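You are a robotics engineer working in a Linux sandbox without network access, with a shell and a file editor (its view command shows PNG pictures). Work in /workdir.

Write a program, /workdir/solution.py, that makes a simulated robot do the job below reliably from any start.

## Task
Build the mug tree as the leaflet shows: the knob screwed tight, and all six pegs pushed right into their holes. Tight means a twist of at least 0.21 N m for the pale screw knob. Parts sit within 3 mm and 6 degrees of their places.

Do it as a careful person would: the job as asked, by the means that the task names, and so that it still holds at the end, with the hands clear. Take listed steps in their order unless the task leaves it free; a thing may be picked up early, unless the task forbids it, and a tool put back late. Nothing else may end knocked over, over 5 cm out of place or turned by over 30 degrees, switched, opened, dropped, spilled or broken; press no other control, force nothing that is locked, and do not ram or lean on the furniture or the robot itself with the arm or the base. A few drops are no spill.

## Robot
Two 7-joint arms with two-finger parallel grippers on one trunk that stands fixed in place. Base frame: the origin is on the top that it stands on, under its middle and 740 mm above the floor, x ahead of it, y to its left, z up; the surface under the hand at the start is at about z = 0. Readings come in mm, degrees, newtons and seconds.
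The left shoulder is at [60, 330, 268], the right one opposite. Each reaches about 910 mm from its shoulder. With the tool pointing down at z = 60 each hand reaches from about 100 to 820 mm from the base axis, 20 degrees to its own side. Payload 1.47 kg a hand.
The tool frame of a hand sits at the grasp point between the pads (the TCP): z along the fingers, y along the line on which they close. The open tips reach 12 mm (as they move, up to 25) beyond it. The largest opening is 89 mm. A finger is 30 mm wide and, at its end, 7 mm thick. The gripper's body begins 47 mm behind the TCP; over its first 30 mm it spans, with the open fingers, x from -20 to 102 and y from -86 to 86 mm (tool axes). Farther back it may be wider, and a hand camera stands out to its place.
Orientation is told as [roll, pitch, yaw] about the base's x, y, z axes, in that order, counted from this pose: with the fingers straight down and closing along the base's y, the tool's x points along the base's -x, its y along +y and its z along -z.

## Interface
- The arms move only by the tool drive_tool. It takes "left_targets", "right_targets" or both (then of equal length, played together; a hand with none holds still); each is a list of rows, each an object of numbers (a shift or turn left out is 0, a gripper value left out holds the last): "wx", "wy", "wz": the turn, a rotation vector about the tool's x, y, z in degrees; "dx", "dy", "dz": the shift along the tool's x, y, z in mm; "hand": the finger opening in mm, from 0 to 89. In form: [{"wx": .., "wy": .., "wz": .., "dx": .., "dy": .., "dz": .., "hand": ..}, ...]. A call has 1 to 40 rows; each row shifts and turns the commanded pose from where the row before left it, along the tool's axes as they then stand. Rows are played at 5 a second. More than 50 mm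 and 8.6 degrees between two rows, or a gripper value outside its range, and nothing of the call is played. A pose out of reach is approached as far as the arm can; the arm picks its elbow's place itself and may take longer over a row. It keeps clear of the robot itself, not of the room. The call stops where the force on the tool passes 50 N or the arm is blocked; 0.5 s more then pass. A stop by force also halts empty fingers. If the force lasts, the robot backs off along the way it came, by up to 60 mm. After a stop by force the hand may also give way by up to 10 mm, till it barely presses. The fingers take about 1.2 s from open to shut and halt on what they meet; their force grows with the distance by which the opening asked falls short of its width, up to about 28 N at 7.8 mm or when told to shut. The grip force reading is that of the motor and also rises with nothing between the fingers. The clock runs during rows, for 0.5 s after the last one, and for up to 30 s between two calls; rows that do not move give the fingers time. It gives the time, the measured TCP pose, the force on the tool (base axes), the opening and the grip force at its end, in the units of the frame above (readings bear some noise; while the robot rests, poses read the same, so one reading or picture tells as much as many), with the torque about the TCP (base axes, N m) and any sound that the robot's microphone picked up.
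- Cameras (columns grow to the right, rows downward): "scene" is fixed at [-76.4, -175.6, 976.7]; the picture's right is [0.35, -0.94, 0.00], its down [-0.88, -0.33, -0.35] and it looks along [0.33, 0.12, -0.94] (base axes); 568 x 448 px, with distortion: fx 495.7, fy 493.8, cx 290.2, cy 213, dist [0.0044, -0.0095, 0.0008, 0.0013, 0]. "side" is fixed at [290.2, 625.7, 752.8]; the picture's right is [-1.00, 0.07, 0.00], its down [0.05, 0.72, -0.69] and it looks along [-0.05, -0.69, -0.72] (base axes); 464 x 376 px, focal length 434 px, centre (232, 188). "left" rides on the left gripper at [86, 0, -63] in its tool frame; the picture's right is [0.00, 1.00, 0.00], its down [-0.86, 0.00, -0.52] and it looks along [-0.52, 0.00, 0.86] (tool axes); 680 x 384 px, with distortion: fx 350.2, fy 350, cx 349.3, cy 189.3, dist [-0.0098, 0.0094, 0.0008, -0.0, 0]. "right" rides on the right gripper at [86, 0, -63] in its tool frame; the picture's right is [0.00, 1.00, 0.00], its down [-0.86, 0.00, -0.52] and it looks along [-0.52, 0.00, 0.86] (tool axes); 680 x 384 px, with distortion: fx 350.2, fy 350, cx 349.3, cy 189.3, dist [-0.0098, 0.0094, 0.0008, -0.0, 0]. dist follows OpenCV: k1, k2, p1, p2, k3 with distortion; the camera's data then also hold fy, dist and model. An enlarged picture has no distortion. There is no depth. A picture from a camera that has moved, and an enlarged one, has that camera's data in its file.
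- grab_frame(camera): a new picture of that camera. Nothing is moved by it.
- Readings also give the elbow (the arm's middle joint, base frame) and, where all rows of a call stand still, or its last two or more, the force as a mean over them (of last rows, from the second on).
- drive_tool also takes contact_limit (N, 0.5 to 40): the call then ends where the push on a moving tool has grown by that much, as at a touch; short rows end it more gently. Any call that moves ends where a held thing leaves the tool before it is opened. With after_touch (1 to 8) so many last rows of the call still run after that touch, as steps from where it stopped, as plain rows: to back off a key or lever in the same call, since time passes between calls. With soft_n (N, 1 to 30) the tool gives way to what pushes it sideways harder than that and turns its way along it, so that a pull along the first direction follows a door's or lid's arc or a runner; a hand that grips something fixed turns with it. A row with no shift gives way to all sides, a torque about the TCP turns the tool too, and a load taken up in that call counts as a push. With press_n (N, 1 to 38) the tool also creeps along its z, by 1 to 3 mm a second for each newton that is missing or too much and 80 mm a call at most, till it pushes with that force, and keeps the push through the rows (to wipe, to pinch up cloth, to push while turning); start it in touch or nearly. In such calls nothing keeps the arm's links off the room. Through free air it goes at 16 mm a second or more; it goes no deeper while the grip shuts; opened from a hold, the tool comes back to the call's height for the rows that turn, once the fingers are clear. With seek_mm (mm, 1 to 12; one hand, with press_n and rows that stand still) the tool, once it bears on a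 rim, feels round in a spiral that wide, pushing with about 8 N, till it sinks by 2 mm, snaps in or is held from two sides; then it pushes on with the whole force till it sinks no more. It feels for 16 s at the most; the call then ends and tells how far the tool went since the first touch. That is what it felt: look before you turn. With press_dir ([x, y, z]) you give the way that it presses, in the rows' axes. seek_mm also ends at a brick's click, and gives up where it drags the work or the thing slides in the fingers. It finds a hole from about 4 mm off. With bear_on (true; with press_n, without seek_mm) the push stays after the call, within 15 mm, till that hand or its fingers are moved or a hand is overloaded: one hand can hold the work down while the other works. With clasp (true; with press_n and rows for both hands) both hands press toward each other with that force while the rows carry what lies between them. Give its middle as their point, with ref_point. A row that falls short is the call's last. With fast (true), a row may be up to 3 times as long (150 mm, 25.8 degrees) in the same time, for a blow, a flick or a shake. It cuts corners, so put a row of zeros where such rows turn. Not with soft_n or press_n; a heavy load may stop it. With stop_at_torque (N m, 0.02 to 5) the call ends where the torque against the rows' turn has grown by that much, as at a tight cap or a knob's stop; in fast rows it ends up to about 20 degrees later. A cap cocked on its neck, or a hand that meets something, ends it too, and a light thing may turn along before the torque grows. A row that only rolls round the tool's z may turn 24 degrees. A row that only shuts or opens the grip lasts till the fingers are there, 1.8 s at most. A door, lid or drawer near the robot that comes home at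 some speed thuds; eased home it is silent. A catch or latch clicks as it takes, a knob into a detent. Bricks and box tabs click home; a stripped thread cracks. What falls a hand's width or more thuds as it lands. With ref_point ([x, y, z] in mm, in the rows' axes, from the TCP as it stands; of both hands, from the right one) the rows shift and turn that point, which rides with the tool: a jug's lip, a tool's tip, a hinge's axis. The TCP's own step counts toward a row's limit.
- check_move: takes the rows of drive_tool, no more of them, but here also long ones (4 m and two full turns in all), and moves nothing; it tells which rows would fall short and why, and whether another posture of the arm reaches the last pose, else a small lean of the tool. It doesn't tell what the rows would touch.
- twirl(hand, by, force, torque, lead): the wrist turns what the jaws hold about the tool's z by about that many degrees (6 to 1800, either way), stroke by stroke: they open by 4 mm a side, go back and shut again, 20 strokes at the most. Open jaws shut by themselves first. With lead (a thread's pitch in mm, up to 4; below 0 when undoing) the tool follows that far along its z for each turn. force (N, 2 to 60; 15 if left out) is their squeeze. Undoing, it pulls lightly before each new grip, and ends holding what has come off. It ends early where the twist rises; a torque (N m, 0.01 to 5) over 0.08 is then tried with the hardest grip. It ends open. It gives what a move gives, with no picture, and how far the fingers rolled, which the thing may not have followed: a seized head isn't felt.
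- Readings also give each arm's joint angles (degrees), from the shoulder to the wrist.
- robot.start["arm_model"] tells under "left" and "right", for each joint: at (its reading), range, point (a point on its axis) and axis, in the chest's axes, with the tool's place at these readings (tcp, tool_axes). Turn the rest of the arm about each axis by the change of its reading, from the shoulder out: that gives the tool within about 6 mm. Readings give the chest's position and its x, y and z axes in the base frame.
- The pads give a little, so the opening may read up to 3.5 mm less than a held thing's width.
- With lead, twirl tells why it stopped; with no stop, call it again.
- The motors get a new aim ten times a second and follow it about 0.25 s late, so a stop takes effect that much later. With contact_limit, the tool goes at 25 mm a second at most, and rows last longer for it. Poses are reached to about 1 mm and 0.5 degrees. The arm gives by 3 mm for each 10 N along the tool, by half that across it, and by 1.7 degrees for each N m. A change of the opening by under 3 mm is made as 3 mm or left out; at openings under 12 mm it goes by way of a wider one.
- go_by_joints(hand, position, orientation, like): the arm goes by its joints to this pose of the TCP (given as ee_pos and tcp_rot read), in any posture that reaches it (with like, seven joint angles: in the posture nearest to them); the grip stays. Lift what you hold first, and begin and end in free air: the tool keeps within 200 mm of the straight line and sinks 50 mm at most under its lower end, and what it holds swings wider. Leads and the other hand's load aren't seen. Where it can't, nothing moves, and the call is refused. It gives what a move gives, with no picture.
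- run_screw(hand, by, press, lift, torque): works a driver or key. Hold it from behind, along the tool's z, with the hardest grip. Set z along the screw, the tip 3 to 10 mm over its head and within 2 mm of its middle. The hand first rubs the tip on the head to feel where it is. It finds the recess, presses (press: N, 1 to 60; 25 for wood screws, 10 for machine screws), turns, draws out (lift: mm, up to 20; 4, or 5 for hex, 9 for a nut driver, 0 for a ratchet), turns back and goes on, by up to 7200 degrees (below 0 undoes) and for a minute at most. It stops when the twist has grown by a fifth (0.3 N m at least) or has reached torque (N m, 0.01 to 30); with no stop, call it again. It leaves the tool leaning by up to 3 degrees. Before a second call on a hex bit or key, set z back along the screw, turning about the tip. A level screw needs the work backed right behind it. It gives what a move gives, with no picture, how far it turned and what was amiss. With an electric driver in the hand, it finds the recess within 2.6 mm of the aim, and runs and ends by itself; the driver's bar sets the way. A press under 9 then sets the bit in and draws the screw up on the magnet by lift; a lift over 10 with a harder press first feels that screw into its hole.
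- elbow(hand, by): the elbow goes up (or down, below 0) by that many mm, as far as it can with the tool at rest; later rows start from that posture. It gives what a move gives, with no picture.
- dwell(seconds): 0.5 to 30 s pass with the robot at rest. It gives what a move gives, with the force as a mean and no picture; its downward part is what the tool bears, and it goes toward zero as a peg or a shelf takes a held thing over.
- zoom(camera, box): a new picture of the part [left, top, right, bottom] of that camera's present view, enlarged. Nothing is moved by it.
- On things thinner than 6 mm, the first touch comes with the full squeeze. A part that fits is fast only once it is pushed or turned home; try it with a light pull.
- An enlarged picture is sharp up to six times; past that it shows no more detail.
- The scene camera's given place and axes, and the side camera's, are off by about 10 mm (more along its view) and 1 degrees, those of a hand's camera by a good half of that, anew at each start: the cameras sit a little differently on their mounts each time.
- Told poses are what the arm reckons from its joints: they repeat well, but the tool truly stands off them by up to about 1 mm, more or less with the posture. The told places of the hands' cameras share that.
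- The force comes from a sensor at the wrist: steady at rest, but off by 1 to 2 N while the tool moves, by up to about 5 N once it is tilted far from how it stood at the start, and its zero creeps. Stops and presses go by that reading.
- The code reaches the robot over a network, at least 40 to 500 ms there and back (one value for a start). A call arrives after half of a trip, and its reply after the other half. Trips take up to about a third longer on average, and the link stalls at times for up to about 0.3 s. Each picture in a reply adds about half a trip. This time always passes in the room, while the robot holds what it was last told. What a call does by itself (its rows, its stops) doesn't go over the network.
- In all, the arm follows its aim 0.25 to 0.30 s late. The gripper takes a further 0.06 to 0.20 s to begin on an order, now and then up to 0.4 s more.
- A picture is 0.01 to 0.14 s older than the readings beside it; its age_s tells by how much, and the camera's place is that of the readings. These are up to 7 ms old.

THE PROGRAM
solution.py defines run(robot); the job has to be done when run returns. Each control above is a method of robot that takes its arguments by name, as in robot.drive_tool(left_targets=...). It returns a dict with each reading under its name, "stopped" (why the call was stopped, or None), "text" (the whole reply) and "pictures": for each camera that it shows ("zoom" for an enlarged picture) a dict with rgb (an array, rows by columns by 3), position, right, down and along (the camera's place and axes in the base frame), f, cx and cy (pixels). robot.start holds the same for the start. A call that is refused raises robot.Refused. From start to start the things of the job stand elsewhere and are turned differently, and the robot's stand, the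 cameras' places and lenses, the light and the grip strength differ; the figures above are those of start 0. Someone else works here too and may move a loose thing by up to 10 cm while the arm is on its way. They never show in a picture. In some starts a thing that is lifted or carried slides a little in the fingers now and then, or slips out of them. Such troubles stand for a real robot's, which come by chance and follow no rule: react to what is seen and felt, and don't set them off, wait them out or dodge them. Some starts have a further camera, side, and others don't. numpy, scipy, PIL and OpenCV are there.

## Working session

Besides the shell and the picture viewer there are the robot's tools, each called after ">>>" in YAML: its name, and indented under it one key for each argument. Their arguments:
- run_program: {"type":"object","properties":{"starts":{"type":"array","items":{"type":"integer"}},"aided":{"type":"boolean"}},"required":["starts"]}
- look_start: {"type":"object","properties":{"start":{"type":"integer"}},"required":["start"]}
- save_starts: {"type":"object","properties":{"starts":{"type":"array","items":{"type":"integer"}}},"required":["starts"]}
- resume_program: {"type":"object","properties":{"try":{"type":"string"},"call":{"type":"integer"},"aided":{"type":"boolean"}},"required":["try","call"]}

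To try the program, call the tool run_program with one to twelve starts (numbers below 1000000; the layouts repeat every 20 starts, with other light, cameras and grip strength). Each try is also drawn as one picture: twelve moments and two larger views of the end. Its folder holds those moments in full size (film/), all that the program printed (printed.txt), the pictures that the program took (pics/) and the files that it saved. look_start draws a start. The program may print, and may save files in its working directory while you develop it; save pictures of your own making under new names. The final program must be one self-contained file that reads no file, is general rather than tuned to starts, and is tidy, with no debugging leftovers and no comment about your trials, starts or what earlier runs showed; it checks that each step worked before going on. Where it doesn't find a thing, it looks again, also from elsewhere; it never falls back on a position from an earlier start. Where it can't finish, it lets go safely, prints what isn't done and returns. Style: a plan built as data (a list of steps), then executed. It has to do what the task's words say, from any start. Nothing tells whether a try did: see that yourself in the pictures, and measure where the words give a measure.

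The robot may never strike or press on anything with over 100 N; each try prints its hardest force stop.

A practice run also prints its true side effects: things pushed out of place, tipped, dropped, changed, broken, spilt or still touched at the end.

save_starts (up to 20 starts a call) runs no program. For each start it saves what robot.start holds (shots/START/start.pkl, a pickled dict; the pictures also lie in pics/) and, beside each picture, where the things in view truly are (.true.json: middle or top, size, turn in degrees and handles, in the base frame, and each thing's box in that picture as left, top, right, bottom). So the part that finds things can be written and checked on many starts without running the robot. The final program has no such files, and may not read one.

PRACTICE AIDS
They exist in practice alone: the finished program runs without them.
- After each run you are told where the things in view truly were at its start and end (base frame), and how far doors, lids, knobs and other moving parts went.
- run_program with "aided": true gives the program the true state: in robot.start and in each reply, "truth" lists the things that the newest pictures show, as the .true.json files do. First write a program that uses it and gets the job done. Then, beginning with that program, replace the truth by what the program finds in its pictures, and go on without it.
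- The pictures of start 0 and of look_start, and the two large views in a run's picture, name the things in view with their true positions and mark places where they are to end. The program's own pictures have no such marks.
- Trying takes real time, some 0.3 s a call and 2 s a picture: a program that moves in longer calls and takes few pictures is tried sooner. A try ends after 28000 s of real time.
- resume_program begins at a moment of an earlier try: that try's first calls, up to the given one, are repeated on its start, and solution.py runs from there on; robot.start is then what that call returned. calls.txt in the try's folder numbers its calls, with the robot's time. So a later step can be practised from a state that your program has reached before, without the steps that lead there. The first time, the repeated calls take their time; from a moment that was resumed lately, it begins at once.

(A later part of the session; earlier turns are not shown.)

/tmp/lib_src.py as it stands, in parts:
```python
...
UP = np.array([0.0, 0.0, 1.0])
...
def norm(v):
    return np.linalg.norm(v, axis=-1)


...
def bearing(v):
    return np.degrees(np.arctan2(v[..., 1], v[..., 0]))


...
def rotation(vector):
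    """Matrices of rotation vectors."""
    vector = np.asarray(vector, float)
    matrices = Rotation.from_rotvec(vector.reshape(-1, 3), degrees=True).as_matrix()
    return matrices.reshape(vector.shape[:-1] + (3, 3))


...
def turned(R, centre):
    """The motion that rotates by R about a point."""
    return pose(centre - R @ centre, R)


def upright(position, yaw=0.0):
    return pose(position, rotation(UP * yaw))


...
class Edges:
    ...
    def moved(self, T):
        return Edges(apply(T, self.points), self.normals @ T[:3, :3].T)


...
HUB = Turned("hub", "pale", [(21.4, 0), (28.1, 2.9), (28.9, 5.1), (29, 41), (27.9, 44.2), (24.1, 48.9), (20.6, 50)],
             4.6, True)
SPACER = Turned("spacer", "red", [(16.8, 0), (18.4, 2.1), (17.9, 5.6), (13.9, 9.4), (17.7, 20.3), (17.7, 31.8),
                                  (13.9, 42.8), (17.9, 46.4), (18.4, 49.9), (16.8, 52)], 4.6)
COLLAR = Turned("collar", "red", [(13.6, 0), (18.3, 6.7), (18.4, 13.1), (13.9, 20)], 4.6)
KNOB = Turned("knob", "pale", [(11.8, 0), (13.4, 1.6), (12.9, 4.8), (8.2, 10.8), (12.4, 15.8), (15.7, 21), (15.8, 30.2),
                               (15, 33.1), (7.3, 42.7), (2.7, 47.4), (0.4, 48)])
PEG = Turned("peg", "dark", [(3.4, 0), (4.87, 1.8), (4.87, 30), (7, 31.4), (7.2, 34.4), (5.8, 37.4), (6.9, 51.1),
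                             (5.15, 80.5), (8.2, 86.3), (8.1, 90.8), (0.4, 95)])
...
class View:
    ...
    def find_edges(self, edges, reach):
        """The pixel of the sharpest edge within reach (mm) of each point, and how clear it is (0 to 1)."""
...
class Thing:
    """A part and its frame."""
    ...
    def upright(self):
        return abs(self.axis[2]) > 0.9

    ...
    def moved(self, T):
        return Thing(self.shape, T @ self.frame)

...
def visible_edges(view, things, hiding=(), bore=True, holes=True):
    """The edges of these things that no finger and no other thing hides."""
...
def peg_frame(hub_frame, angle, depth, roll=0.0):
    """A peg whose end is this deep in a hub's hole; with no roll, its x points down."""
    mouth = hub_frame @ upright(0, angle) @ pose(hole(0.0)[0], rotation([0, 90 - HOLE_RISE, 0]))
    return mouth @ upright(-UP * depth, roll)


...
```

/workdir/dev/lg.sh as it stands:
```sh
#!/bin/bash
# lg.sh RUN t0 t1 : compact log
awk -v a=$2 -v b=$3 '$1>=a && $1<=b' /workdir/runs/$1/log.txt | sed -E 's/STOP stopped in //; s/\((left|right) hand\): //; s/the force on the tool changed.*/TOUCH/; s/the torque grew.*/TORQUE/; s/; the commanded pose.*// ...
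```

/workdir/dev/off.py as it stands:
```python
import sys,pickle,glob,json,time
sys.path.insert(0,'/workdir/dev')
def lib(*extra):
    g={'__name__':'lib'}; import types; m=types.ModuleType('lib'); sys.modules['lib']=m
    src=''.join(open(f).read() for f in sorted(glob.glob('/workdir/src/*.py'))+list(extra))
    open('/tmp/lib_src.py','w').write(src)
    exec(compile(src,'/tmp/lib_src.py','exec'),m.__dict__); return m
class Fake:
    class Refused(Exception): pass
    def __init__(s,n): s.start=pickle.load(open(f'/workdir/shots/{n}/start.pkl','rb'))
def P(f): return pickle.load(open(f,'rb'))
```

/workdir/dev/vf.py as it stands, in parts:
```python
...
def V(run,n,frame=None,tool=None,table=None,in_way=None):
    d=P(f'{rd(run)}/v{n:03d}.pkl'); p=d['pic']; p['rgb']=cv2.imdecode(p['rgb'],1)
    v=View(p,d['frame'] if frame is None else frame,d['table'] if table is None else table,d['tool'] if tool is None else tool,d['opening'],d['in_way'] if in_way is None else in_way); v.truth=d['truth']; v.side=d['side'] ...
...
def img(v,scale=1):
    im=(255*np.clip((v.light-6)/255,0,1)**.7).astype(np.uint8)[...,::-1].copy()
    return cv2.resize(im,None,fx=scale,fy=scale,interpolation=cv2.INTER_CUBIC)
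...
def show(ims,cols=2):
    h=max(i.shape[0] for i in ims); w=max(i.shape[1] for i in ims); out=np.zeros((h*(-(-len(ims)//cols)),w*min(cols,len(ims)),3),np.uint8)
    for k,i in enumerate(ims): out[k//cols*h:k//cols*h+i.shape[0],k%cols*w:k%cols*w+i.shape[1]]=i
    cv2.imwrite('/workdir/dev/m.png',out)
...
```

View /workdir/dev/m.png

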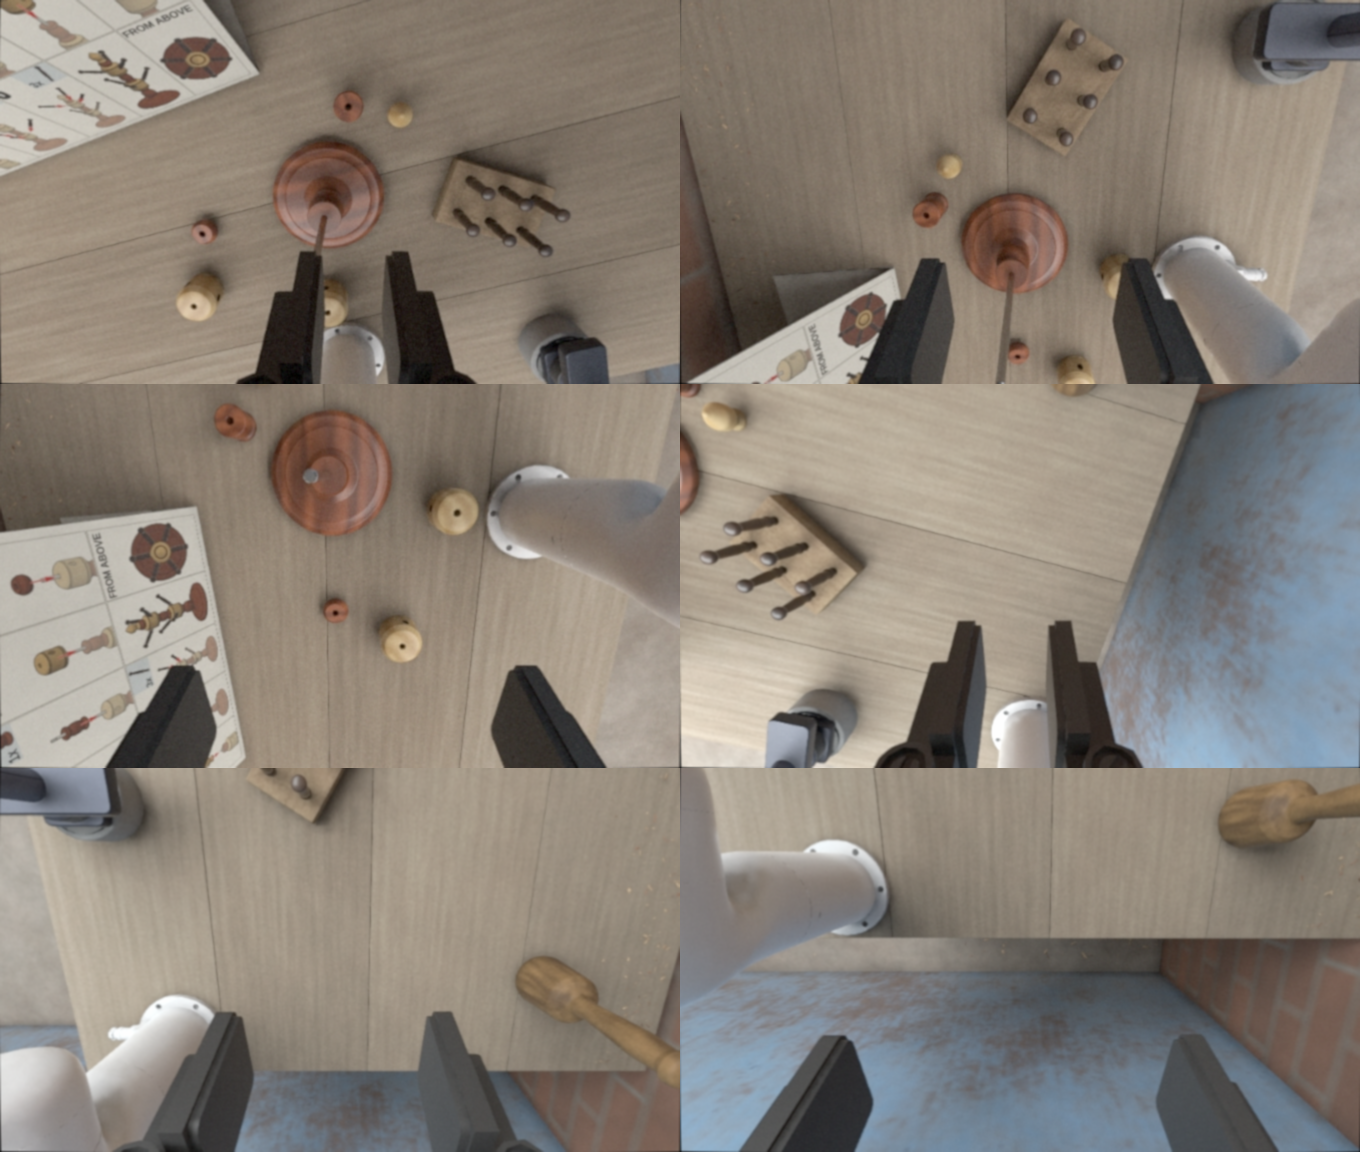

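```bash
cd /workdir; J=1 W=420 dev/lg.sh 022_start87 420 480 | grep -v "fit#" | cut -c1-420; echo; W=200 dev/lg.sh 022_start99 630 715
```

```text
 429.3 r take>go>travel n24 p[699.4 -593.5 168.3] F[-2.1 7.5 2.9] tw-0.24 o29.6 J[-17 52 -11 51 8 77 65] 
 429.3 !!!!! Trouble the right arm fell short
 430.9 l recover>stand_off>set_fingers n1 p[335.2 281.8 298.9] F[0.2 0. 0.1] tw-0.00 o55.4 J[-27 -45 26 139 18 84 95] 
 432.3 l recover>stand_off n3 p[335.5 282.8 369.3] F[0. -0.1 0.2] tw-0.01 o55.4 J[-28 -42 23 126 15 94 96] 
 436.2 r go>park>travel n13 p[317.4 -441. 414.3] F[0.5 -0.6 -0.2] tw-0.01 o29.6 J[-11 -35 -8 116 -4 99 72] 
 436.2 !!!!! Trouble the right arm fell short
 437.5 r go>park>travel n1 p[320.6 -430.3 409.4] F[0.4 -0.4 0.1] tw-0.01 o29.6 J[-11 -36 -6 118 -4 97 74] 
 439.0 l reach_for_knob>go>travel n1 p[335.4 282.6 370.1] F[0.3 0.2 0.1] tw-0.01 o55.4 J[-28 -42 23 126 15 94 96] 
 439.0 PIC 39 left reach_for_knob>over_knob>look
 440.6 l reach_for_knob>steer n1 p[335.2 281.8 346.5] F[-0.1 -0.1 0.1] tw-0.01 o55.4 J[-27 -44 24 130 16 91 96] 
 443.0 l reach_for_knob>steer n3 c5 p[336.1 282.8 304.9] F[-0.1 0. 0.3] tw-0.00 o55.4 J[-26 -45 25 138 18 85 95] 
 445.9 l present_hole>turn_tree>set_fingers n1 p[336.1 282.8 305.2] F[0. -0.1 0.3] tw-0.00 o55.4 J[-26 -45 25 138 18 85 95] 
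 445.9 PIC 40 left turn_tree>over_knob>look
 447.5 l turn_tree>steer n1 p[336.1 282.7 305.2] F[0. 0. 0.] tw-0.00 o55.4 J[-26 -45 25 137 17 85 95] 
 449.1 l present_hole>turn_tree>set_fingers n1 p[336. 282.6 305.2] F[0.8 0.7 0.] tw-0.01 o30.8 J[-26 -45 25 138 17 85 95] 
 450.3 l present_hole>turn_tree>bear_down n2 {'press_n': 12.0, 'press_dir': [-0.0, -0.0, 1.0], 'bear_on': True} p[336.2 282.6 305.1] F[-5.6 0.7 15.4] tw0.05 o30.8 J[-26 -45 25 138 17 85 96] 
 457.0 r take>go>travel n13 p[695.4 -594.1 168.1] F[-1.7 6.1 2.1] tw-0.35 o29.6 J[-17 50 -10 53 7 76 80] 
 457.0 PIC 41 right fetch>take>look
 457.0 !!!!! Misjudged the peg rests otherwise than it seemed
 477.8 r take>go>travel n31 p[363.3 116.9 159.8] F[0.5 -2.5 2.] tw-0.02 o29.6 J[38 55 25 51 -3 111 28] 
 477.8 !!!!! Trouble the right arm fell short
 479.2 l recover>stand_off>set_fingers n1 p[335.2 282.3 298.6] F[0.3 0. 0.4] tw-0.00 o55.4 J[-26 -45 25 139 18 84 96] 

 632.3 r push_in>steer n2 p[274.4 -120.9 273.3] F[0.3 -0.6 -0.3] tw0.02 o14.0 
 635.8 r fit_peg>push_in n16 c7 p[268.8 -111. 269.] F[0. -0.7 -0.3] tw0.03 o14.0 row 13 TOUCH
 637.9 r fit_peg>push_in n6 p[282.1 -134.9 291.2] F[0.3 -0.7 -0.7] tw0.01 o14.0 
 637.9 PIC 73 right fit_peg>measure_load>look
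 637.9 held v73 peg [0.2 0.2 18.3] -> [0.3 0. 18.5] turn0.5 ag0.98
 637.9 fit#116 measure_held
 637.9 PIC 74 right fit_peg>sight_hole>look
 637.9 fit#117 fit_peg>sight_hole>measure_hub v[74] ['hub'] d[0.5 -0.2 -0.1] r[0. 0. 0.] -> [233.8 -43.9 199.9] yaw58.0 ag0.99 n105
 637.9 fit#118 sight_hole>measure_hub>measure_holes v[74] ['hub'] d[-0. -0. -0.1] r[0. 0. 3.7] -> [233.8 -43.9 199.8] yaw57.7 ag0.99 n130
 637.9 fit#119 sight_hole>measure_hub>measure_holes v[74] ['hub'] d[0. -0. -0.] r[0. 0. -0.1] -> [233.8 -43.9 199.8] yaw58.0 ag0.99 n129
 637.9 fit#120 sight_hole>measure_hub>measure_holes v[74] ['hub'] d[0. -0. -0.] r[0. 0. -3.8] -> [233.8 -43.9 199.8] yaw58.2 ag0.99 n129
 641.0 r fit_peg>steer n1 p[278.4 -129. 286.7] F[0.3 -0.5 -0.4] tw0.03 o14.0 
 641.0 PIC 75 right fit_peg>measure_load>look
 641.0 held v75 peg [0.3 0. 18.5] -> [0.4 -0. 18.2] turn0.3 ag1.00
 641.0 fit#121 measure_held
 641.0 PIC 76 right fit_peg>sight_hole>look
 641.0 fit#122 fit_peg>sight_hole>measure_hub v[76] ['hub'] d[-0.3 0.1 -0.2] r[0. 0. 0.] -> [233.5 -43.8 199.8] yaw57.7 ag0.99 n98
 641.0 fit#123 sight_hole>measure_hub>measure_holes v[76] ['hub'] d[-0. -0. -0.] r[0. 0. 4.1] -> [233.5 -43.8 199.7] yaw57.8 ag0.99 n122
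 641.0 fit#124 sight_hole>measure_hub>measure_holes v[76] ['hub'] d[0. -0. -0.] r[0. 0. 0.3] -> [233.5 -43.9 199.7] yaw58.1 ag0.99 n123
 641.0 fit#125 sight_hole>measure_hub>measure_holes v[76] ['hub'] d[0. -0. -0.] r[0. 0. -3.5] -> [233.5 -43.9 199.7] yaw58.2 ag0.99 n123
 644.3 r push_in>steer n2 p[273.8 -119.5 276.3] F[0.4 -0.8 -0.5] tw0.02 o14.0 
 646.9 r fit_peg>push_in n16 c7 p[270.9 -113.8 273.5] F[1.9 -1.6 -4.3] tw0.01 o14.0 row 8 TOUCH
 648.6 r fit_peg>push_in n4 p[280.9 -132.7 293.8] F[0.2 -0.4 -0.4] tw0.01 o14.0 
 648.6 PIC 77 right fit_peg>measure_load>look
 648.6 held v77 peg [0.4 -0. 18.2] -> [0.4 0.1 18.3] turn0.3 ag0.98
 648.6 fit#126 measure_held
 648.6 PIC 78 right fit_peg>sight_hole>look
 648.6 fit#127 fit_peg>sight_hole>measure_hub v[78] ['hub'] d[0. -0.3 0.1] r[0. 0. 0.] -> [233.5 -44.2 200.1] yaw58.1 ag1.00 n105
 648.6 fit#128 sight_hole>measure_hub>measure_holes v[78] ['hub'] d[0. 0. -0.] r[0. 0. 3.8] -> [233.5 -44.2 200.1] yaw57.8 ag1.00 n129
 648.6 fit#129 sight_hole>measure_hub>measure_holes v[78] ['hub'] d[0. -0. -0.] r[0. 0. -0.] -> [233.5 -44.2 200.1] yaw58.0 ag1.00 n129
 648.6 fit#130 sight_hole>measure_hub>measure_holes v[78] ['hub'] d[-0. 0. -0.] r[0. 0. 0.7] -> [233.5 -44.2 200.1] yaw62.8 ag0.91 n132
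 651.6 r fit_peg>steer n1 p[278.3 -129.2 287.] F[0.4 -0.6 -0.2] tw0.02 o14.0 
 651.6 PIC 79 right fit_peg>measure_load>look
 651.6 held v79 peg [0.4 0.1 18.3] -> [0.5 0.1 18.2] turn0.4 ag0.98
 651.6 fit#131 measure_held
 651.6 PIC 80 right fit_peg>sight_hole>look
 651.6 fit#132 fit_peg>sight_hole>measure_hub v[80] ['hub'] d[0.1 0.3 -0.1] r[0. 0. 0.] -> [233.6 -43.9 199.9] yaw57.8 ag0.99 n98
 651.6 fit#133 sight_hole>measure_hub>measure_holes v[80] ['hub'] d[0. 0. 0.] r[0. 0. -0.7] -> [233.6 -43.8 199.9] yaw53.1 ag0.91 n121
 651.6 fit#134 sight_hole>measure_hub>measure_holes v[80] ['hub'] d[0. -0. -0.] r[0. 0. 0.1] -> [233.6 -43.9 199.9] yaw57.9 ag0.98 n122
 651.6 fit#135 sight_hole>measure_hub>measure_holes v[80] ['hub'] d[0. -0. -0.] r[0. 0. -3.7] -> [233.6 -43.9 199.9] yaw58.1 ag0.98 n123
 654.9 r push_in>steer n2 p[275.9 -118.9 274.8] F[0. -0.6 -0.4] tw0.01 o14.0 
 657.6 r fit_peg>push_in n16 c7 p[272.6 -113.7 273.3] F[-0.4 -1.4 -2.2] tw0.02 o14.0 row 9 TOUCH
 659.3 r fit_peg>push_in n4 p[283.1 -132.5 293.9] F[0.3 -0.5 -0.4] tw0.02 o14.0 
 659.3 PIC 81 right fit_peg>measure_load>look
 659.3 held v81 peg [0.5 0.1 18.2] -> [0.4 0. 18.1] turn0.1 ag1.00
 659.3 fit#136 measure_held
 659.3 PIC 82 right fit_peg>sight_hole>look
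 659.3 fit#137 fit_peg>sight_hole>measure_hub v[82] ['hub'] d[0.6 0.8 0.2] r[0. 0. 0.] -> [234.2 -43.1 200.2] yaw58.1 ag0.99 n106
 659.3 fit#138 sight_hole>measure_hub>measure_holes v[82] ['hub'] d[-0. 0. -0.] r[0. 0. 3.7] -> [234.2 -43.1 200.2] yaw57.8 ag0.99 n129
 659.3 fit#139 sight_hole>measure_hub>measure_holes v[82] ['hub'] d[-0. -0. -0.1] r[0. 0. -0.1] -> [234.2 -43.1 200.2] yaw58.0 ag0.99 n130
 659.3 fit#140 sight_hole>measure_hub>measure_holes v[82] ['hub'] d[-0. 0. -0.] r[0. 0. 1.1] -> [234.2 -43.1 200.2] yaw63.2 ag0.91 n130
 662.3 r fit_peg>steer n1 p[279.8 -128.9 286.6] F[0.3 -0.6 -0.4] tw0.03 o14.0 
 662.3 PIC 83 right fit_peg>measure_load>look
 662.3 held v83 peg [0.4 0. 18.1] -> [0.4 0. 18.1] turn0.1 ag1.00
 662.3 fit#141 measure_held
 662.3 PIC 84 right fit_peg>sight_hole>look
 662.3 fit#142 fit_peg>sight_hole>measure_hub v[84] ['hub'] d[0.1 -1.4 0.3] r[0. 0. 0.] -> [234.3 -44.5 200.3] yaw58.0 ag0.99 n98
 662.3 fit#143 sight_hole>measure_hub>measure_holes v[84] ['hub'] d[0. -0. -0.] r[0. 0. 3.7] -> [234.3 -44.5 200.3] yaw57.7 ag0.98 n123
 662.3 fit#144 sight_hole>measure_hub>measure_holes v[84] ['hub'] d[0. -0. -0.] r[0. 0. -0.1] -> [234.3 -44.5 200.3] yaw57.9 ag0.99 n123
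 662.3 fit#145 sight_hole>measure_hub>measure_holes v[84] ['hub'] d[0. -0. -0.] r[0. 0. -3.8] -> [234.3 -44.5 200.3] yaw58.2 ag0.98 n121
 665.6 r push_in>steer n2 p[273.7 -121.4 275.7] F[0.2 -0.6 -0.3] tw0.02 o14.0 
 668.2 r fit_peg>push_in n16 c7 p[270.6 -115.9 273.7] F[0.9 -3.9 -1.2] tw0.02 o14.0 row 8 TOUCH
 669.9 r fit_peg>push_in n4 p[280.5 -134.8 292.9] F[0.5 -0.5 -0.5] tw0.02 o14.0 
 669.9 !!!!! Trouble the peg does not go into its hole
 671.4 l recover>stand_off>set_fingers n1 p[233.7 -43.6 297.7] F[0.1 -0.2 0.] tw0.01 o54.7 
 672.9 l recover>stand_off n3 p[233.4 -43. 368.1] F[0.1 -0.2 -0.6] tw0.01 o54.7 
 676.4 r go>park>travel n9 p[318.2 -430.8 406.5] F[0.5 -0.3 -0.5] tw-0.00 o14.0 
 684.2 l reach_for_knob>go>travel n32 p[234.5 -44.5 371.4] F[0.4 -0.3 -0.3] tw0.01 o54.7 
 684.2 PIC 85 left reach_for_knob>over_knob>look
 684.2 fit#146 reach_for_knob>over_knob>measure_tree v[85] ['hub', 'collar', 'knob'] d[0. 0.6 0.6] r[0. 0. 0.] -> [234.3 -43.9 200.6] yaw57.9 ag1.00 n249
 686.0 l reach_for_knob>steer n1 p[234.3 -44.2 347.1] F[-0.2 -0.7 -0.4] tw0.02 o54.7 
 688.6 l reach_for_knob>steer n3 c5 p[234.8 -44.3 305.3] F[0.4 -0.3 0.2] tw0.01 o54.7 
 690.9 l present_hole>turn_tree>set_fingers n1 p[234.9 -44.3 305.3] F[0.2 -0.2 0.3] tw0.01 o54.7 
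 690.9 PIC 86 left turn_tree>over_knob>look
 690.9 fit#147 turn_tree>over_knob>measure_tree v[86] ['hub', 'collar', 'knob'] d[-0.4 -0.1 -0.] r[0. 0. 0.] -> [234. -44. 200.] yaw57.9 ag0.98 n257
 692.7 l turn_tree>steer n1 p[233.8 -44. 305.3] F[0.4 -0.6 0.2] tw0.01 o54.7 
 694.4 l present_hole>turn_tree>set_fingers n1 p[233.8 -43.7 305.2] F[0.7 -0.6 0.2] tw0.05 o29.9 
 695.8 l present_hole>turn_tree>bear_down n2 {'press_n': 12.0, 'press_dir': [-0.0, -0.0, 1.0], 'bear_on': True} p[233.9 -44. 305.2] F[-2.6 4.6 13.6] tw0.00 o29.9 
 699.1 r fit_peg>go>travel n10 p[288.9 -148.3 307.] F[0.3 -0.7 -0.4] tw0.02 o14.0 
 699.1 PIC 87 right fit_peg>measure_load>look
 699.1 held v87 peg [0.4 0. 18.1] -> [0.4 -0.1 18.1] turn0.1 ag1.00
 699.1 fit#148 measure_held
 699.1 PIC 88 right fit_peg>sight_hole>look
 699.1 fit#149 fit_peg>sight_hole>measure_hub v[88] ['hub'] d[-0.1 0.2 -0.] r[0. 0. 0.] -> [233.9 -43.9 200.] yaw57.9 ag0.98 n104
 699.1 fit#150 sight_hole>measure_hub>measure_holes v[88] ['hub'] d[-0. 0. 0.] r[0. 0. -0.8] -> [233.9 -43.9 200.] yaw53.2 ag0.90 n129
 699.1 fit#151 sight_hole>measure_hub>measure_holes v[88] ['hub'] d[0. -0. -0.] r[0. 0. 0.1] -> [233.9 -43.9 199.9] yaw58.0 ag0.98 n128
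 699.1 fit#152 sight_hole>measure_hub>measure_holes v[88] ['hub'] d[-0. -0. -0.] r[0. 0. 0.6] -> [233.9 -43.9 200.] yaw62.6 ag0.90 n130
 702.6 r fit_peg>steer n3 p[278.6 -129.2 287.] F[0.4 -0.5 -0.4] tw0.02 o14.0 
 702.6 PIC 89 right fit_peg>measure_load>look
 702.6 held v89 peg [0.4 -0.1 18.1] -> [0.4 -0. 18.1] turn0.1 ag1.00
 702.6 fit#153 measure_held
 702.6 PIC 90 right fit_peg>sight_hole>look
 702.6 fit#154 fit_peg>sight_hole>measure_hub v[90] ['hub'] d[-0. -0.6 -0.1] r[0. 0. 0.] -> [233.8 -44.5 199.9] yaw58.0 ag0.99 n99
 702.6 fit#155 sight_hole>measure_hub>measure_holes v[90] ['hub'] d[0. -0. 0.] r[0. 0. -0.4] -> [233.8 -44.5 199.9] yaw53.6 ag0.93 n124
 702.6 fit#156 sight_hole>measure_hub>measure_holes v[90] ['hub'] d[-0. -0. -0.] r[0. 0. 0.1] -> [233.8 -44.5 199.9] yaw58.2 ag0.99 n123
 702.6 fit#157 sight_hole>measure_hub>measure_holes v[90] ['hub'] d[0. -0. -0.] r[0. 0. -3.6] -> [233.8 -44.5 199.9] yaw58.4 ag0.99 n122
 705.9 r push_in>steer n2 p[274.7 -120.7 275.] F[0.3 -0.7 -0.2] tw0.01 o14.0 
 710.0 r fit_peg>push_in n16 c7 p[266.5 -104.6 262.7] F[2.2 -1. -0.7] tw0.02 o14.0 
 711.6 r fit_peg>push_in n4 c13 p[264.1 -99.3 258.1] F[2.8 -6.4 2.9] tw0.02 o14.0 
 713.1 r fit_peg>release>set_fingers n1 p[262. -97.3 256.] F[0.5 -0.8 -0.2] tw0.02 o29.9 
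```

```bash
cd /workdir; W=200 dev/lg.sh 022_start99 605 630 | grep -v "measure_holes\|measure_held"; for r in 86 87 94 96 97 99; do echo "== $r"; grep "fit_peg>push_in" runs/022_start$r/log.txt | grep "'contact_limit': 7" | sed -E 's/ +/ /g; s/.contact_limit.: 7//; s/ J\[[^]]*\]//; s/\(.*//; s/fit_peg>push_in//' | cut -c1-120; done; grep -n "fell short\|far out" -B6 runs/022_start86/log.txt | cut -c1-220
```

```text
 607.1 r fetch>take>set_fingers n1 p[327.7 -280.1 73.9] F[0.3 -0.6 -0.1] tw0.01 o14.0 
 609.0 r fetch>take n5 p[328.3 -280.1 103.6] F[0.4 -0.4 -0.2] tw-0.00 o14.0 
 610.5 r fetch>take n3 p[327.9 -280.2 163.8] F[0.5 -0.4 -0.2] tw0.01 o14.0 
 613.8 r fit_peg>go>travel n9 p[288.4 -148.6 306.2] F[0.5 -0.5 -0.3] tw0.02 o14.0 
 613.8 PIC 65 right fit_peg>measure_load>look
 613.8 held v65 peg [-0. 0. 18.4] -> [-0. -0.1 18.3] turn0.2 ag1.00
 613.8 PIC 66 right fit_peg>sight_hole>look
 613.8 fit#97 fit_peg>sight_hole>measure_hub v[66] ['hub'] d[-1.1 -0.1 0.2] r[0. 0. 0.] -> [232.7 -43.3 200.2] yaw58.1 ag1.00 n105
 617.2 r fit_peg>steer n3 p[277.5 -127.9 287.3] F[0.4 -0.7 -0.5] tw0.02 o14.0 
 617.2 PIC 67 right fit_peg>measure_load>look
 617.2 held v67 peg [-0. -0.1 18.3] -> [0. 0. 18.2] turn0.1 ag1.00
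 617.2 PIC 68 right fit_peg>sight_hole>look
 617.2 fit#102 fit_peg>sight_hole>measure_hub v[68] ['hub'] d[0.3 0.1 -0.2] r[0. 0. 0.] -> [233. -43.2 199.8] yaw58.0 ag0.97 n99
 620.5 r push_in>steer n2 p[274.1 -120.6 274.3] F[0.3 -0.8 -0.2] tw0.02 o14.0 
 623.9 r fit_peg>push_in n17 c7 p[268.1 -109.6 270.1] F[1.5 -1.5 -3.7] tw0.02 o14.0 row 13 TOUCH
 626.0 r fit_peg>push_in n6 p[280.6 -133.1 293.2] F[0. -0.4 -0.6] tw0.02 o14.0 
 626.0 PIC 69 right fit_peg>measure_load>look
 626.0 held v69 peg [0. 0. 18.2] -> [0.1 0.2 18.4] turn0.3 ag1.00
 626.0 PIC 70 right fit_peg>sight_hole>look
 626.0 fit#107 fit_peg>sight_hole>measure_hub v[70] ['hub'] d[0.6 -0.3 -0.2] r[0. 0. 0.] -> [233.6 -43.5 199.8] yaw57.8 ag0.97 n105
 629.1 r fit_peg>steer n1 p[277.9 -128.3 287.3] F[0.3 -0.5 -0.4] tw0.03 o14.0 
 629.1 PIC 71 right fit_peg>measure_load>look
 629.1 held v71 peg [0.1 0.2 18.4] -> [0.2 0.2 18.3] turn0.4 ag0.98
 629.1 PIC 72 right fit_peg>sight_hole>look
 629.1 fit#112 fit_peg>sight_hole>measure_hub v[72] ['hub'] d[-0.3 -0.2 -0.3] r[0. 0. 0.] -> [233.4 -43.7 199.7] yaw57.9 ag0.99 n97
== 86
 588.1 r  n16 {} p[ 365.5 -178.7 161.6] F[ 2.3 -4.3 -1.7] tw0.01 o14.1 ['hardest press of base, trunk or arm so far: 57 
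 649.0 r  n16 {} p[ 384.6 -173.5 161.3] F[ 0.9 -1. -0.1] tw0.02 o14.1 ['hardest press of base, trunk or arm so far: 57 N
 718.3 r  n16 {} p[ 392.4 -169.2 158.5] F[ 1.2 -0.6 -0.8] tw0.02 o14.1 ['hardest press of base, trunk or arm so far: 57 
 776.1 r  n16 {} p[ 393. -169.3 261.4] F[ 3.1 -0.8 -1.4] tw-0.01 o14.1 ['hardest press of base, trunk or arm so far: 57 
 842.4 r  n16 {} p[ 396.9 -170.4 259.6] F[ 2. -1.7 -1.3] tw-0.01 o14.1 ['hardest press of base, trunk or arm so far: 57 
 927.2 r  n16 {} p[ 382.7 -179. 259.7] F[ 2.2 -0.6 -0.4] tw0.05 o14.1 ['hardest press of base, trunk or arm so far: 57 N
== 87
 532.8 r  n16 {} p[ 369.6 223.7 161. ] F[-0.6 1.3 -1.5] tw-0.01 o14.0 
 597.2 r  n16 {} p[ 379. 226.7 162.8] F[-0.2 1.3 -0.9] tw-0.02 o14.0 
 658.6 r  n17 {} p[ 392.3 239.9 161.2] F[-0.8 0.6 -0.4] tw-0.02 o14.0 
 703.8 r  n16 {} p[ 328.2 215.2 263.4] F[-0.7 2.4 -2.7] tw0.01 o14.0 
 762.4 r  n16 {} p[ 376.9 223.3 263.8] F[ 0.1 -0.4 -1.5] tw-0.00 o14.0 
== 94
 448.9 r  n16 {} p[ 195.9 95.2 162. ] F[ 2.6 -2. -0.1] tw-0.05 o14.0 
 500.3 r  n17 {} p[ 211.1 106.3 162.3] F[ 0.9 -1.2 0.7] tw-0.05 o14.0 
 552.1 r  n17 {} p[ 217.4 113. 161.1] F[-0.1 -0.6 0.7] tw-0.05 o14.0 
 588.5 r  n16 {} p[ 153.5 85.8 263.6] F[ 0. -2.8 -0.6] tw-0.06 o14.0 
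 640.3 r  n16 {} p[ 162.3 83.9 263.5] F[ 0.5 -1. 0. ] tw-0.06 o14.0 
 812.8 r  n26 {} p[ 188.3 60.8 281.1] F[ 0.1 -0.6 -0.3] tw-0.09 o16.4 STOP stopped in row 5 
 820.6 r  n18 {} p[ 169.8 43.5 286.2] F[ 0. -0.6 0.4] tw-0.07 o16.4 STOP stopped in row 3 
 828.0 r  n17 {} p[ 169.5 47.5 288.9] F[ 0.1 -1.6 0.7] tw-0.08 o16.4 STOP stopped in row 4 
 836.6 r  n16 {} p[ 166.1 54.2 284.1] F[ 0.5 -2.7 -0.4] tw-0.17 o16.4 STOP stopped in row 8 
 845.2 r  n16 {} p[ 162.9 53.8 283. ] F[ 0.5 -4.6 1.1] tw-0.20 o16.4 STOP stopped in row 8 
== 96
 412.9 r  n16 {} p[ 397.7 31.3 161.5] F[ 0.5 -1.3 -0.3] tw0.02 o14.0 
 472.1 r  n16 {} p[ 391.9 29. 160.6] F[ 0.4 -2.1 1.2] tw0.01 o14.0 
 530.6 r  n16 {} p[ 393.2 29. 161.1] F[-0.5 -0.9 0.4] tw0.01 o14.0 
 581.1 r  n16 {} p[ 408.7 38.3 263.2] F[ 0.4 -1.3 -0.4] tw0.03 o14.0 
 637.5 r  n16 {} p[ 410.3 38.5 263.1] F[-1.1 -0.7 0.7] tw0.02 o14.0 
 693.5 r  n16 {} p[ 409.7 38.7 263.5] F[ 1.8 -2.4 0.9] tw0.02 o14.0 
== 97
 490.8 r  n16 {} p[ 312.1 -161.4 160.5] F[ 1.1 -0.4 0. ] tw0.02 o14.1 
 547.5 r  n17 {} p[ 296.3 -167.5 161.1] F[ 1. -0.7 0.1] tw0.03 o14.1 
 600.0 r  n16 {} p[ 316.4 -161.3 160.7] F[ 1.6 -0.8 -0.1] tw0.02 o14.1 
 647.2 r  n17 {} p[ 313.3 -163.3 262.4] F[ 0.7 0.2 0.4] tw0.02 o14.1 
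 699.4 r  n16 {} p[ 316.1 -165.3 263. ] F[ 0.6 0.5 0.4] tw0.01 o14.1 
 752.9 r  n16 {} p[ 300.6 -171.5 262.8] F[ 1.2 0.5 0.8] tw0.02 o14.1 
== 99
 432.2 r  n16 {} p[279.7 -89. 160.4] F[-0.2 0. 0. ] tw0.00 o14.0 
 502.5 r  n17 {} p[ 265.4 -102. 161.9] F[-0.1 -0.3 1.1] tw0.01 o14.0 
 564.5 r  n16 {} p[272.8 -98.3 161.6] F[ 0. -0.5 -0.2] tw0.02 o14.0 
 623.9 r  n17 {} p[ 268.1 -109.6 270.1] F[ 1.5 -1.5 -3.7] tw0.02 o14.0 STOP stopped in row 13 
 635.8 r  n16 {} p[ 268.8 -111. 269. ] F[ 0. -0.7 -0.3] tw0.03 o14.0 STOP stopped in row 13 
 646.9 r  n16 {} p[ 270.9 -113.8 273.5] F[ 1.9 -1.6 -4.3] tw0.01 o14.0 STOP stopped in row 8 
 657.6 r  n16 {} p[ 272.6 -113.7 273.3] F[-0.4 -1.4 -2.2] tw0.02 o14.0 STOP stopped in row 9 
 668.2 r  n16 {} p[ 270.6 -115.9 273.7] F[ 0.9 -3.9 -1.2] tw0.02 o14.0 STOP stopped in row 8 
 710.0 r  n16 {} p[ 266.5 -104.6 262.7] F[ 2.2 -1. -0.7] tw0.02 o14.0 
 771.4 r  n16 {} p[ 273.7 -101.6 264. ] F[ 1.8 -2.6 -1.5] tw0.02 o14.0 
 839.2 r  n17 {} p[ 268. -106.4 264.7] F[ 0.5 -0.7 -0.6] tw0.03 o14.0 
610- 894.3    fit#141 measure_held
611- 894.3 PIC 102 right fit_peg>sight_hole>look [('foot',360,-112,141,116,0),('hub',359,-112,225,-162,0),('peg',370,-64,245,-149,52),('peg',312,-128,245,-50,52),('peg',401,-206,295,108,49),('hub',359,-112,123,137,0),('p
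612- 894.3    fit#142 fit_peg>sight_hole>measure_hub v[102] ['hub'] d[ 0.6 -0.7  0.7] r[ 0.  0.  0.] -> [ 359.9 -112.2  200.7] yaw173.4 ag1.00 n48
613- 894.3    fit#143 sight_hole>measure_hub>measure_holes v[102] ['hub'] d[-0.  0. -0.] r[ 0.   0.  -0.5] -> [ 359.9 -112.2  200.7] yaw-167.1 ag0.87 n71
614- 894.3    fit#144 sight_hole>measure_hub>measure_holes v[102] ['hub'] d[ 0.1 -0.  -0. ] r[ 0.   0.   0.2] -> [ 360.  -112.2  200.7] yaw-162.3 ag0.99 n67
615- 894.3    fit#145 sight_hole>measure_hub>measure_holes v[102] ['hub'] d[ 0. -0.  0.] r[ 0.   0.   0.3] -> [ 359.9 -112.2  200.7] yaw-158.3 ag0.90 n65
616: 894.3 !!!!! Misjudged the peg and its hole are far out of line
```

```bash
cd /workdir; cat > dev/t46.py <<'E'
import sys,re; sys.path.insert(0,'/workdir/dev')
from vf import *
def tree_of(v):
    T=[t for t in v.truth]; foot=[t for t in T if t['name'].endswith('foot')][0]; c=np.array([*foot['centre'][:2],0.])
    stack=[Thing(s,upright(c+UP*z)) for s,z in ((HUB,98),(SPACER,148),(HUB,200),(COLLAR,250),(KNOB,270))]
    pegs=[]
    for t in T:
        if t['name'].endswith('peg') and t['centre'][2]>120 and norm(np.array(t['centre'])[:2]-c[:2])<60:
            pegs.append(Thing(PEG,peg_frame(upright(c+UP*(98 if t['centre'][2]<200 else 200)),bearing(np.array(t['centre'])-c),22)))
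    return c,stack,pegs
ims=[]
for run in sorted(glob.glob('runs/02[12]*')):
    run=os.path.basename(run)
    for l in open(f'runs/{run}/log.txt'):
        m=re.search(r'PIC (\d+) \w+ \S*present_hole>turn_tree>look',l)
        if not m: continue
        v=V(run,int(m[1]))
        try: c,stack,pegs=tree_of(v)
        except IndexError: continue
        if not pegs: continue
        turns=np.arange(-180,180,3); t0=time.time()
        def rate(turn):
            M=turned(rotation(UP*turn),c); e=visible_edges(v,[p.moved(M) for p in pegs],stack)
            if len(e.points)<10: return 0,0,0
            cl=v.find_edges(e,1.5)[1]; return (cl-.5).sum(),cl.mean(),len(cl)
        S=np.array([rate(t) for t in turns]); far=np.abs(turns)>10; k=S[far,0].argmax()
        print(run,m[1],len(pegs),'true',S[~far][S[~far,0].argmax()],turns[~far][S[~far,0].argmax()],'rival',turns[far][k],S[far][k],'%.1fs'%(time.time()-t0))
        if run in('022_start86','022_start94'): ims.append(img(v))
show(ims[:9],3)
E
python3 dev/t46.py
```

```text
021_start60 51 1 true [0. 0. 0.] -9 rival 171 [32.62  0.87 88.  ] 1.4s
021_start60 60 2 true [ 29.62   0.75 118.  ] -3 rival -120 [ 45.98   0.69 247.  ] 2.8s
021_start60 69 3 true [113.29   0.96 247.  ] 0 rival -120 [119.79   0.98 247.  ] 4.5s
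021_start60 100 4 true [ 98.62   0.92 237.  ] 0 rival 117 [ 72.49   0.7  356.  ] 6.5s
021_start60 143 5 true [165.03   0.99 338.  ] 0 rival -120 [ 99.01   0.73 428.  ] 8.7s
021_start71 51 1 true [ 36.52   0.78 129.  ] 0 rival 93 [0. 0. 0.] 1.2s
021_start71 76 2 true [ 40.13   0.66 251.  ] 0 rival -120 [ 64.   1. 128.] 2.8s
021_start71 85 3 true [ 83.36   0.84 246.  ] 0 rival 120 [115.5    0.96 251.  ] 4.8s
021_start71 94 4 true [131.21   0.88 346.  ] 0 rival -120 [ 25.05   0.58 333.  ] 6.6s
021_start71 193 5 true [112.67   0.87 305.  ] 0 rival -120 [-20.17   0.45 428.  ] 8.8s
021_start73 62 1 true [0. 0. 0.] -9 rival -42 [0. 0. 0.] 1.4s
021_start73 71 2 true [ 47.93   0.88 126.  ] 0 rival -120 [ 16.28   0.56 252.  ] 2.9s
021_start73 87 4 true [ 84.17   0.75 335.  ] 0 rival -117 [ 33.09   0.6  338.  ] 6.7s
021_start73 98 5 true [170.91   0.91 414.  ] 0 rival 120 [141.69   0.9  357.  ] 8.8s
022_start86 62 1 true [0. 0. 0.] -3 rival 12 [0. 0. 0.] 1.5s
022_start86 71 2 true [ 60.     0.98 124.  ] 0 rival -120 [  7.86   0.53 238.  ] 2.9s
022_start86 80 3 true [112.54   0.97 237.  ] 0 rival -120 [118.87   1.   239.  ] 4.6s
022_start86 89 4 true [120.   1. 240.] 0 rival -120 [ -2.23   0.49 317.  ] 6.4s
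022_start86 98 5 true [120.69   0.84 360.  ] 0 rival -120 [ 58.33   0.63 438.  ] 8.8s
022_start86 104 5 true [ 90.8    0.79 308.  ] 0 rival -120 [ 50.44   0.62 419.  ] 9.1s
022_start87 52 1 true [ 61.   1. 122.] 0 rival -84 [ 3.45  0.54 90.  ] 1.4s
022_start87 61 2 true [103.65   0.96 224.  ] 0 rival -120 [ 23.59   0.69 127.  ] 3.0s
022_start87 77 4 true [165.73   0.98 344.  ] 0 rival 120 [107.15   0.93 251.  ] 6.7s
022_start87 86 5 true [200.58   0.99 413.  ] 0 rival 120 [130.27   0.87 352.  ] 9.2s
022_start94 53 1 true [19.5  1.  39. ] 0 rival 12 [0. 0. 0.] 1.4s
022_start94 62 2 true [35.2   0.87 96.  ] 0 rival -171 [-13.1    0.35  89.  ] 2.9s
022_start94 78 4 true [154.67   0.98 319.  ] 0 rival 120 [ 98.14   0.96 212.  ] 6.5s
022_start94 87 5 true [141.82   0.96 308.  ] 0 rival -120 [ 74.64   0.69 401.  ] 8.5s
022_start94 100 5 true [148.87   1.   300.  ] 0 rival -120 [ 76.36   0.69 398.  ] 8.7s
022_start96 47 1 true [0. 0. 0.] -9 rival 174 [ 5.7   0.57 84.  ] 1.5s
022_start96 56 2 true [ 60.5   1.  121. ] 0 rival -120 [ 23.45   0.59 256.  ] 3.1s
022_start96 65 3 true [117.   1. 236.] 0 rival 120 [119.5   1.  241. ] 4.8s
022_start96 74 4 true [119.5   1.  239. ] 0 rival 120 [ 77.46   0.74 318.  ] 6.9s
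022_start96 83 5 true [173.04   1.   347.  ] 0 rival -120 [ 75.91   0.68 419.  ] 9.2s
022_start97 58 1 true [46.5  1.  93. ] 0 rival 120 [ 2.27  0.71 11.  ] 1.5s
022_start97 67 2 true [120.5   1.  243. ] 0 rival 120 [ 49.     0.92 118.  ] 3.0s
022_start97 76 3 true [108.   1. 216.] 0 rival -120 [105.     0.98 220.  ] 4.9s
022_start97 85 4 true [141.5    0.98 293.  ] 0 rival 120 [ 80.07   0.85 231.  ] 6.5s
022_start97 94 5 true [190.69   0.97 402.  ] 0 rival -120 [149.03   0.94 335.  ] 8.7s
022_start99 44 1 true [ 58.5   1.  117. ] 0 rival 90 [ 3.88  0.61 35.  ] 1.5s
022_start99 53 2 true [126.5   1.  253. ] 0 rival 120 [ 64.   1. 128.] 2.9s
022_start99 62 3 true [105.   1. 210.] 0 rival 120 [104.62   1.   211.  ] 4.8s
022_start99 93 4 true [101.     0.97 216.  ] 0 rival 120 [ 55.05   0.67 315.  ] 7.3s
022_start99 102 5 true [145.1    0.99 299.  ] 0 rival -120 [102.53   0.76 397.  ] 9.2s
```

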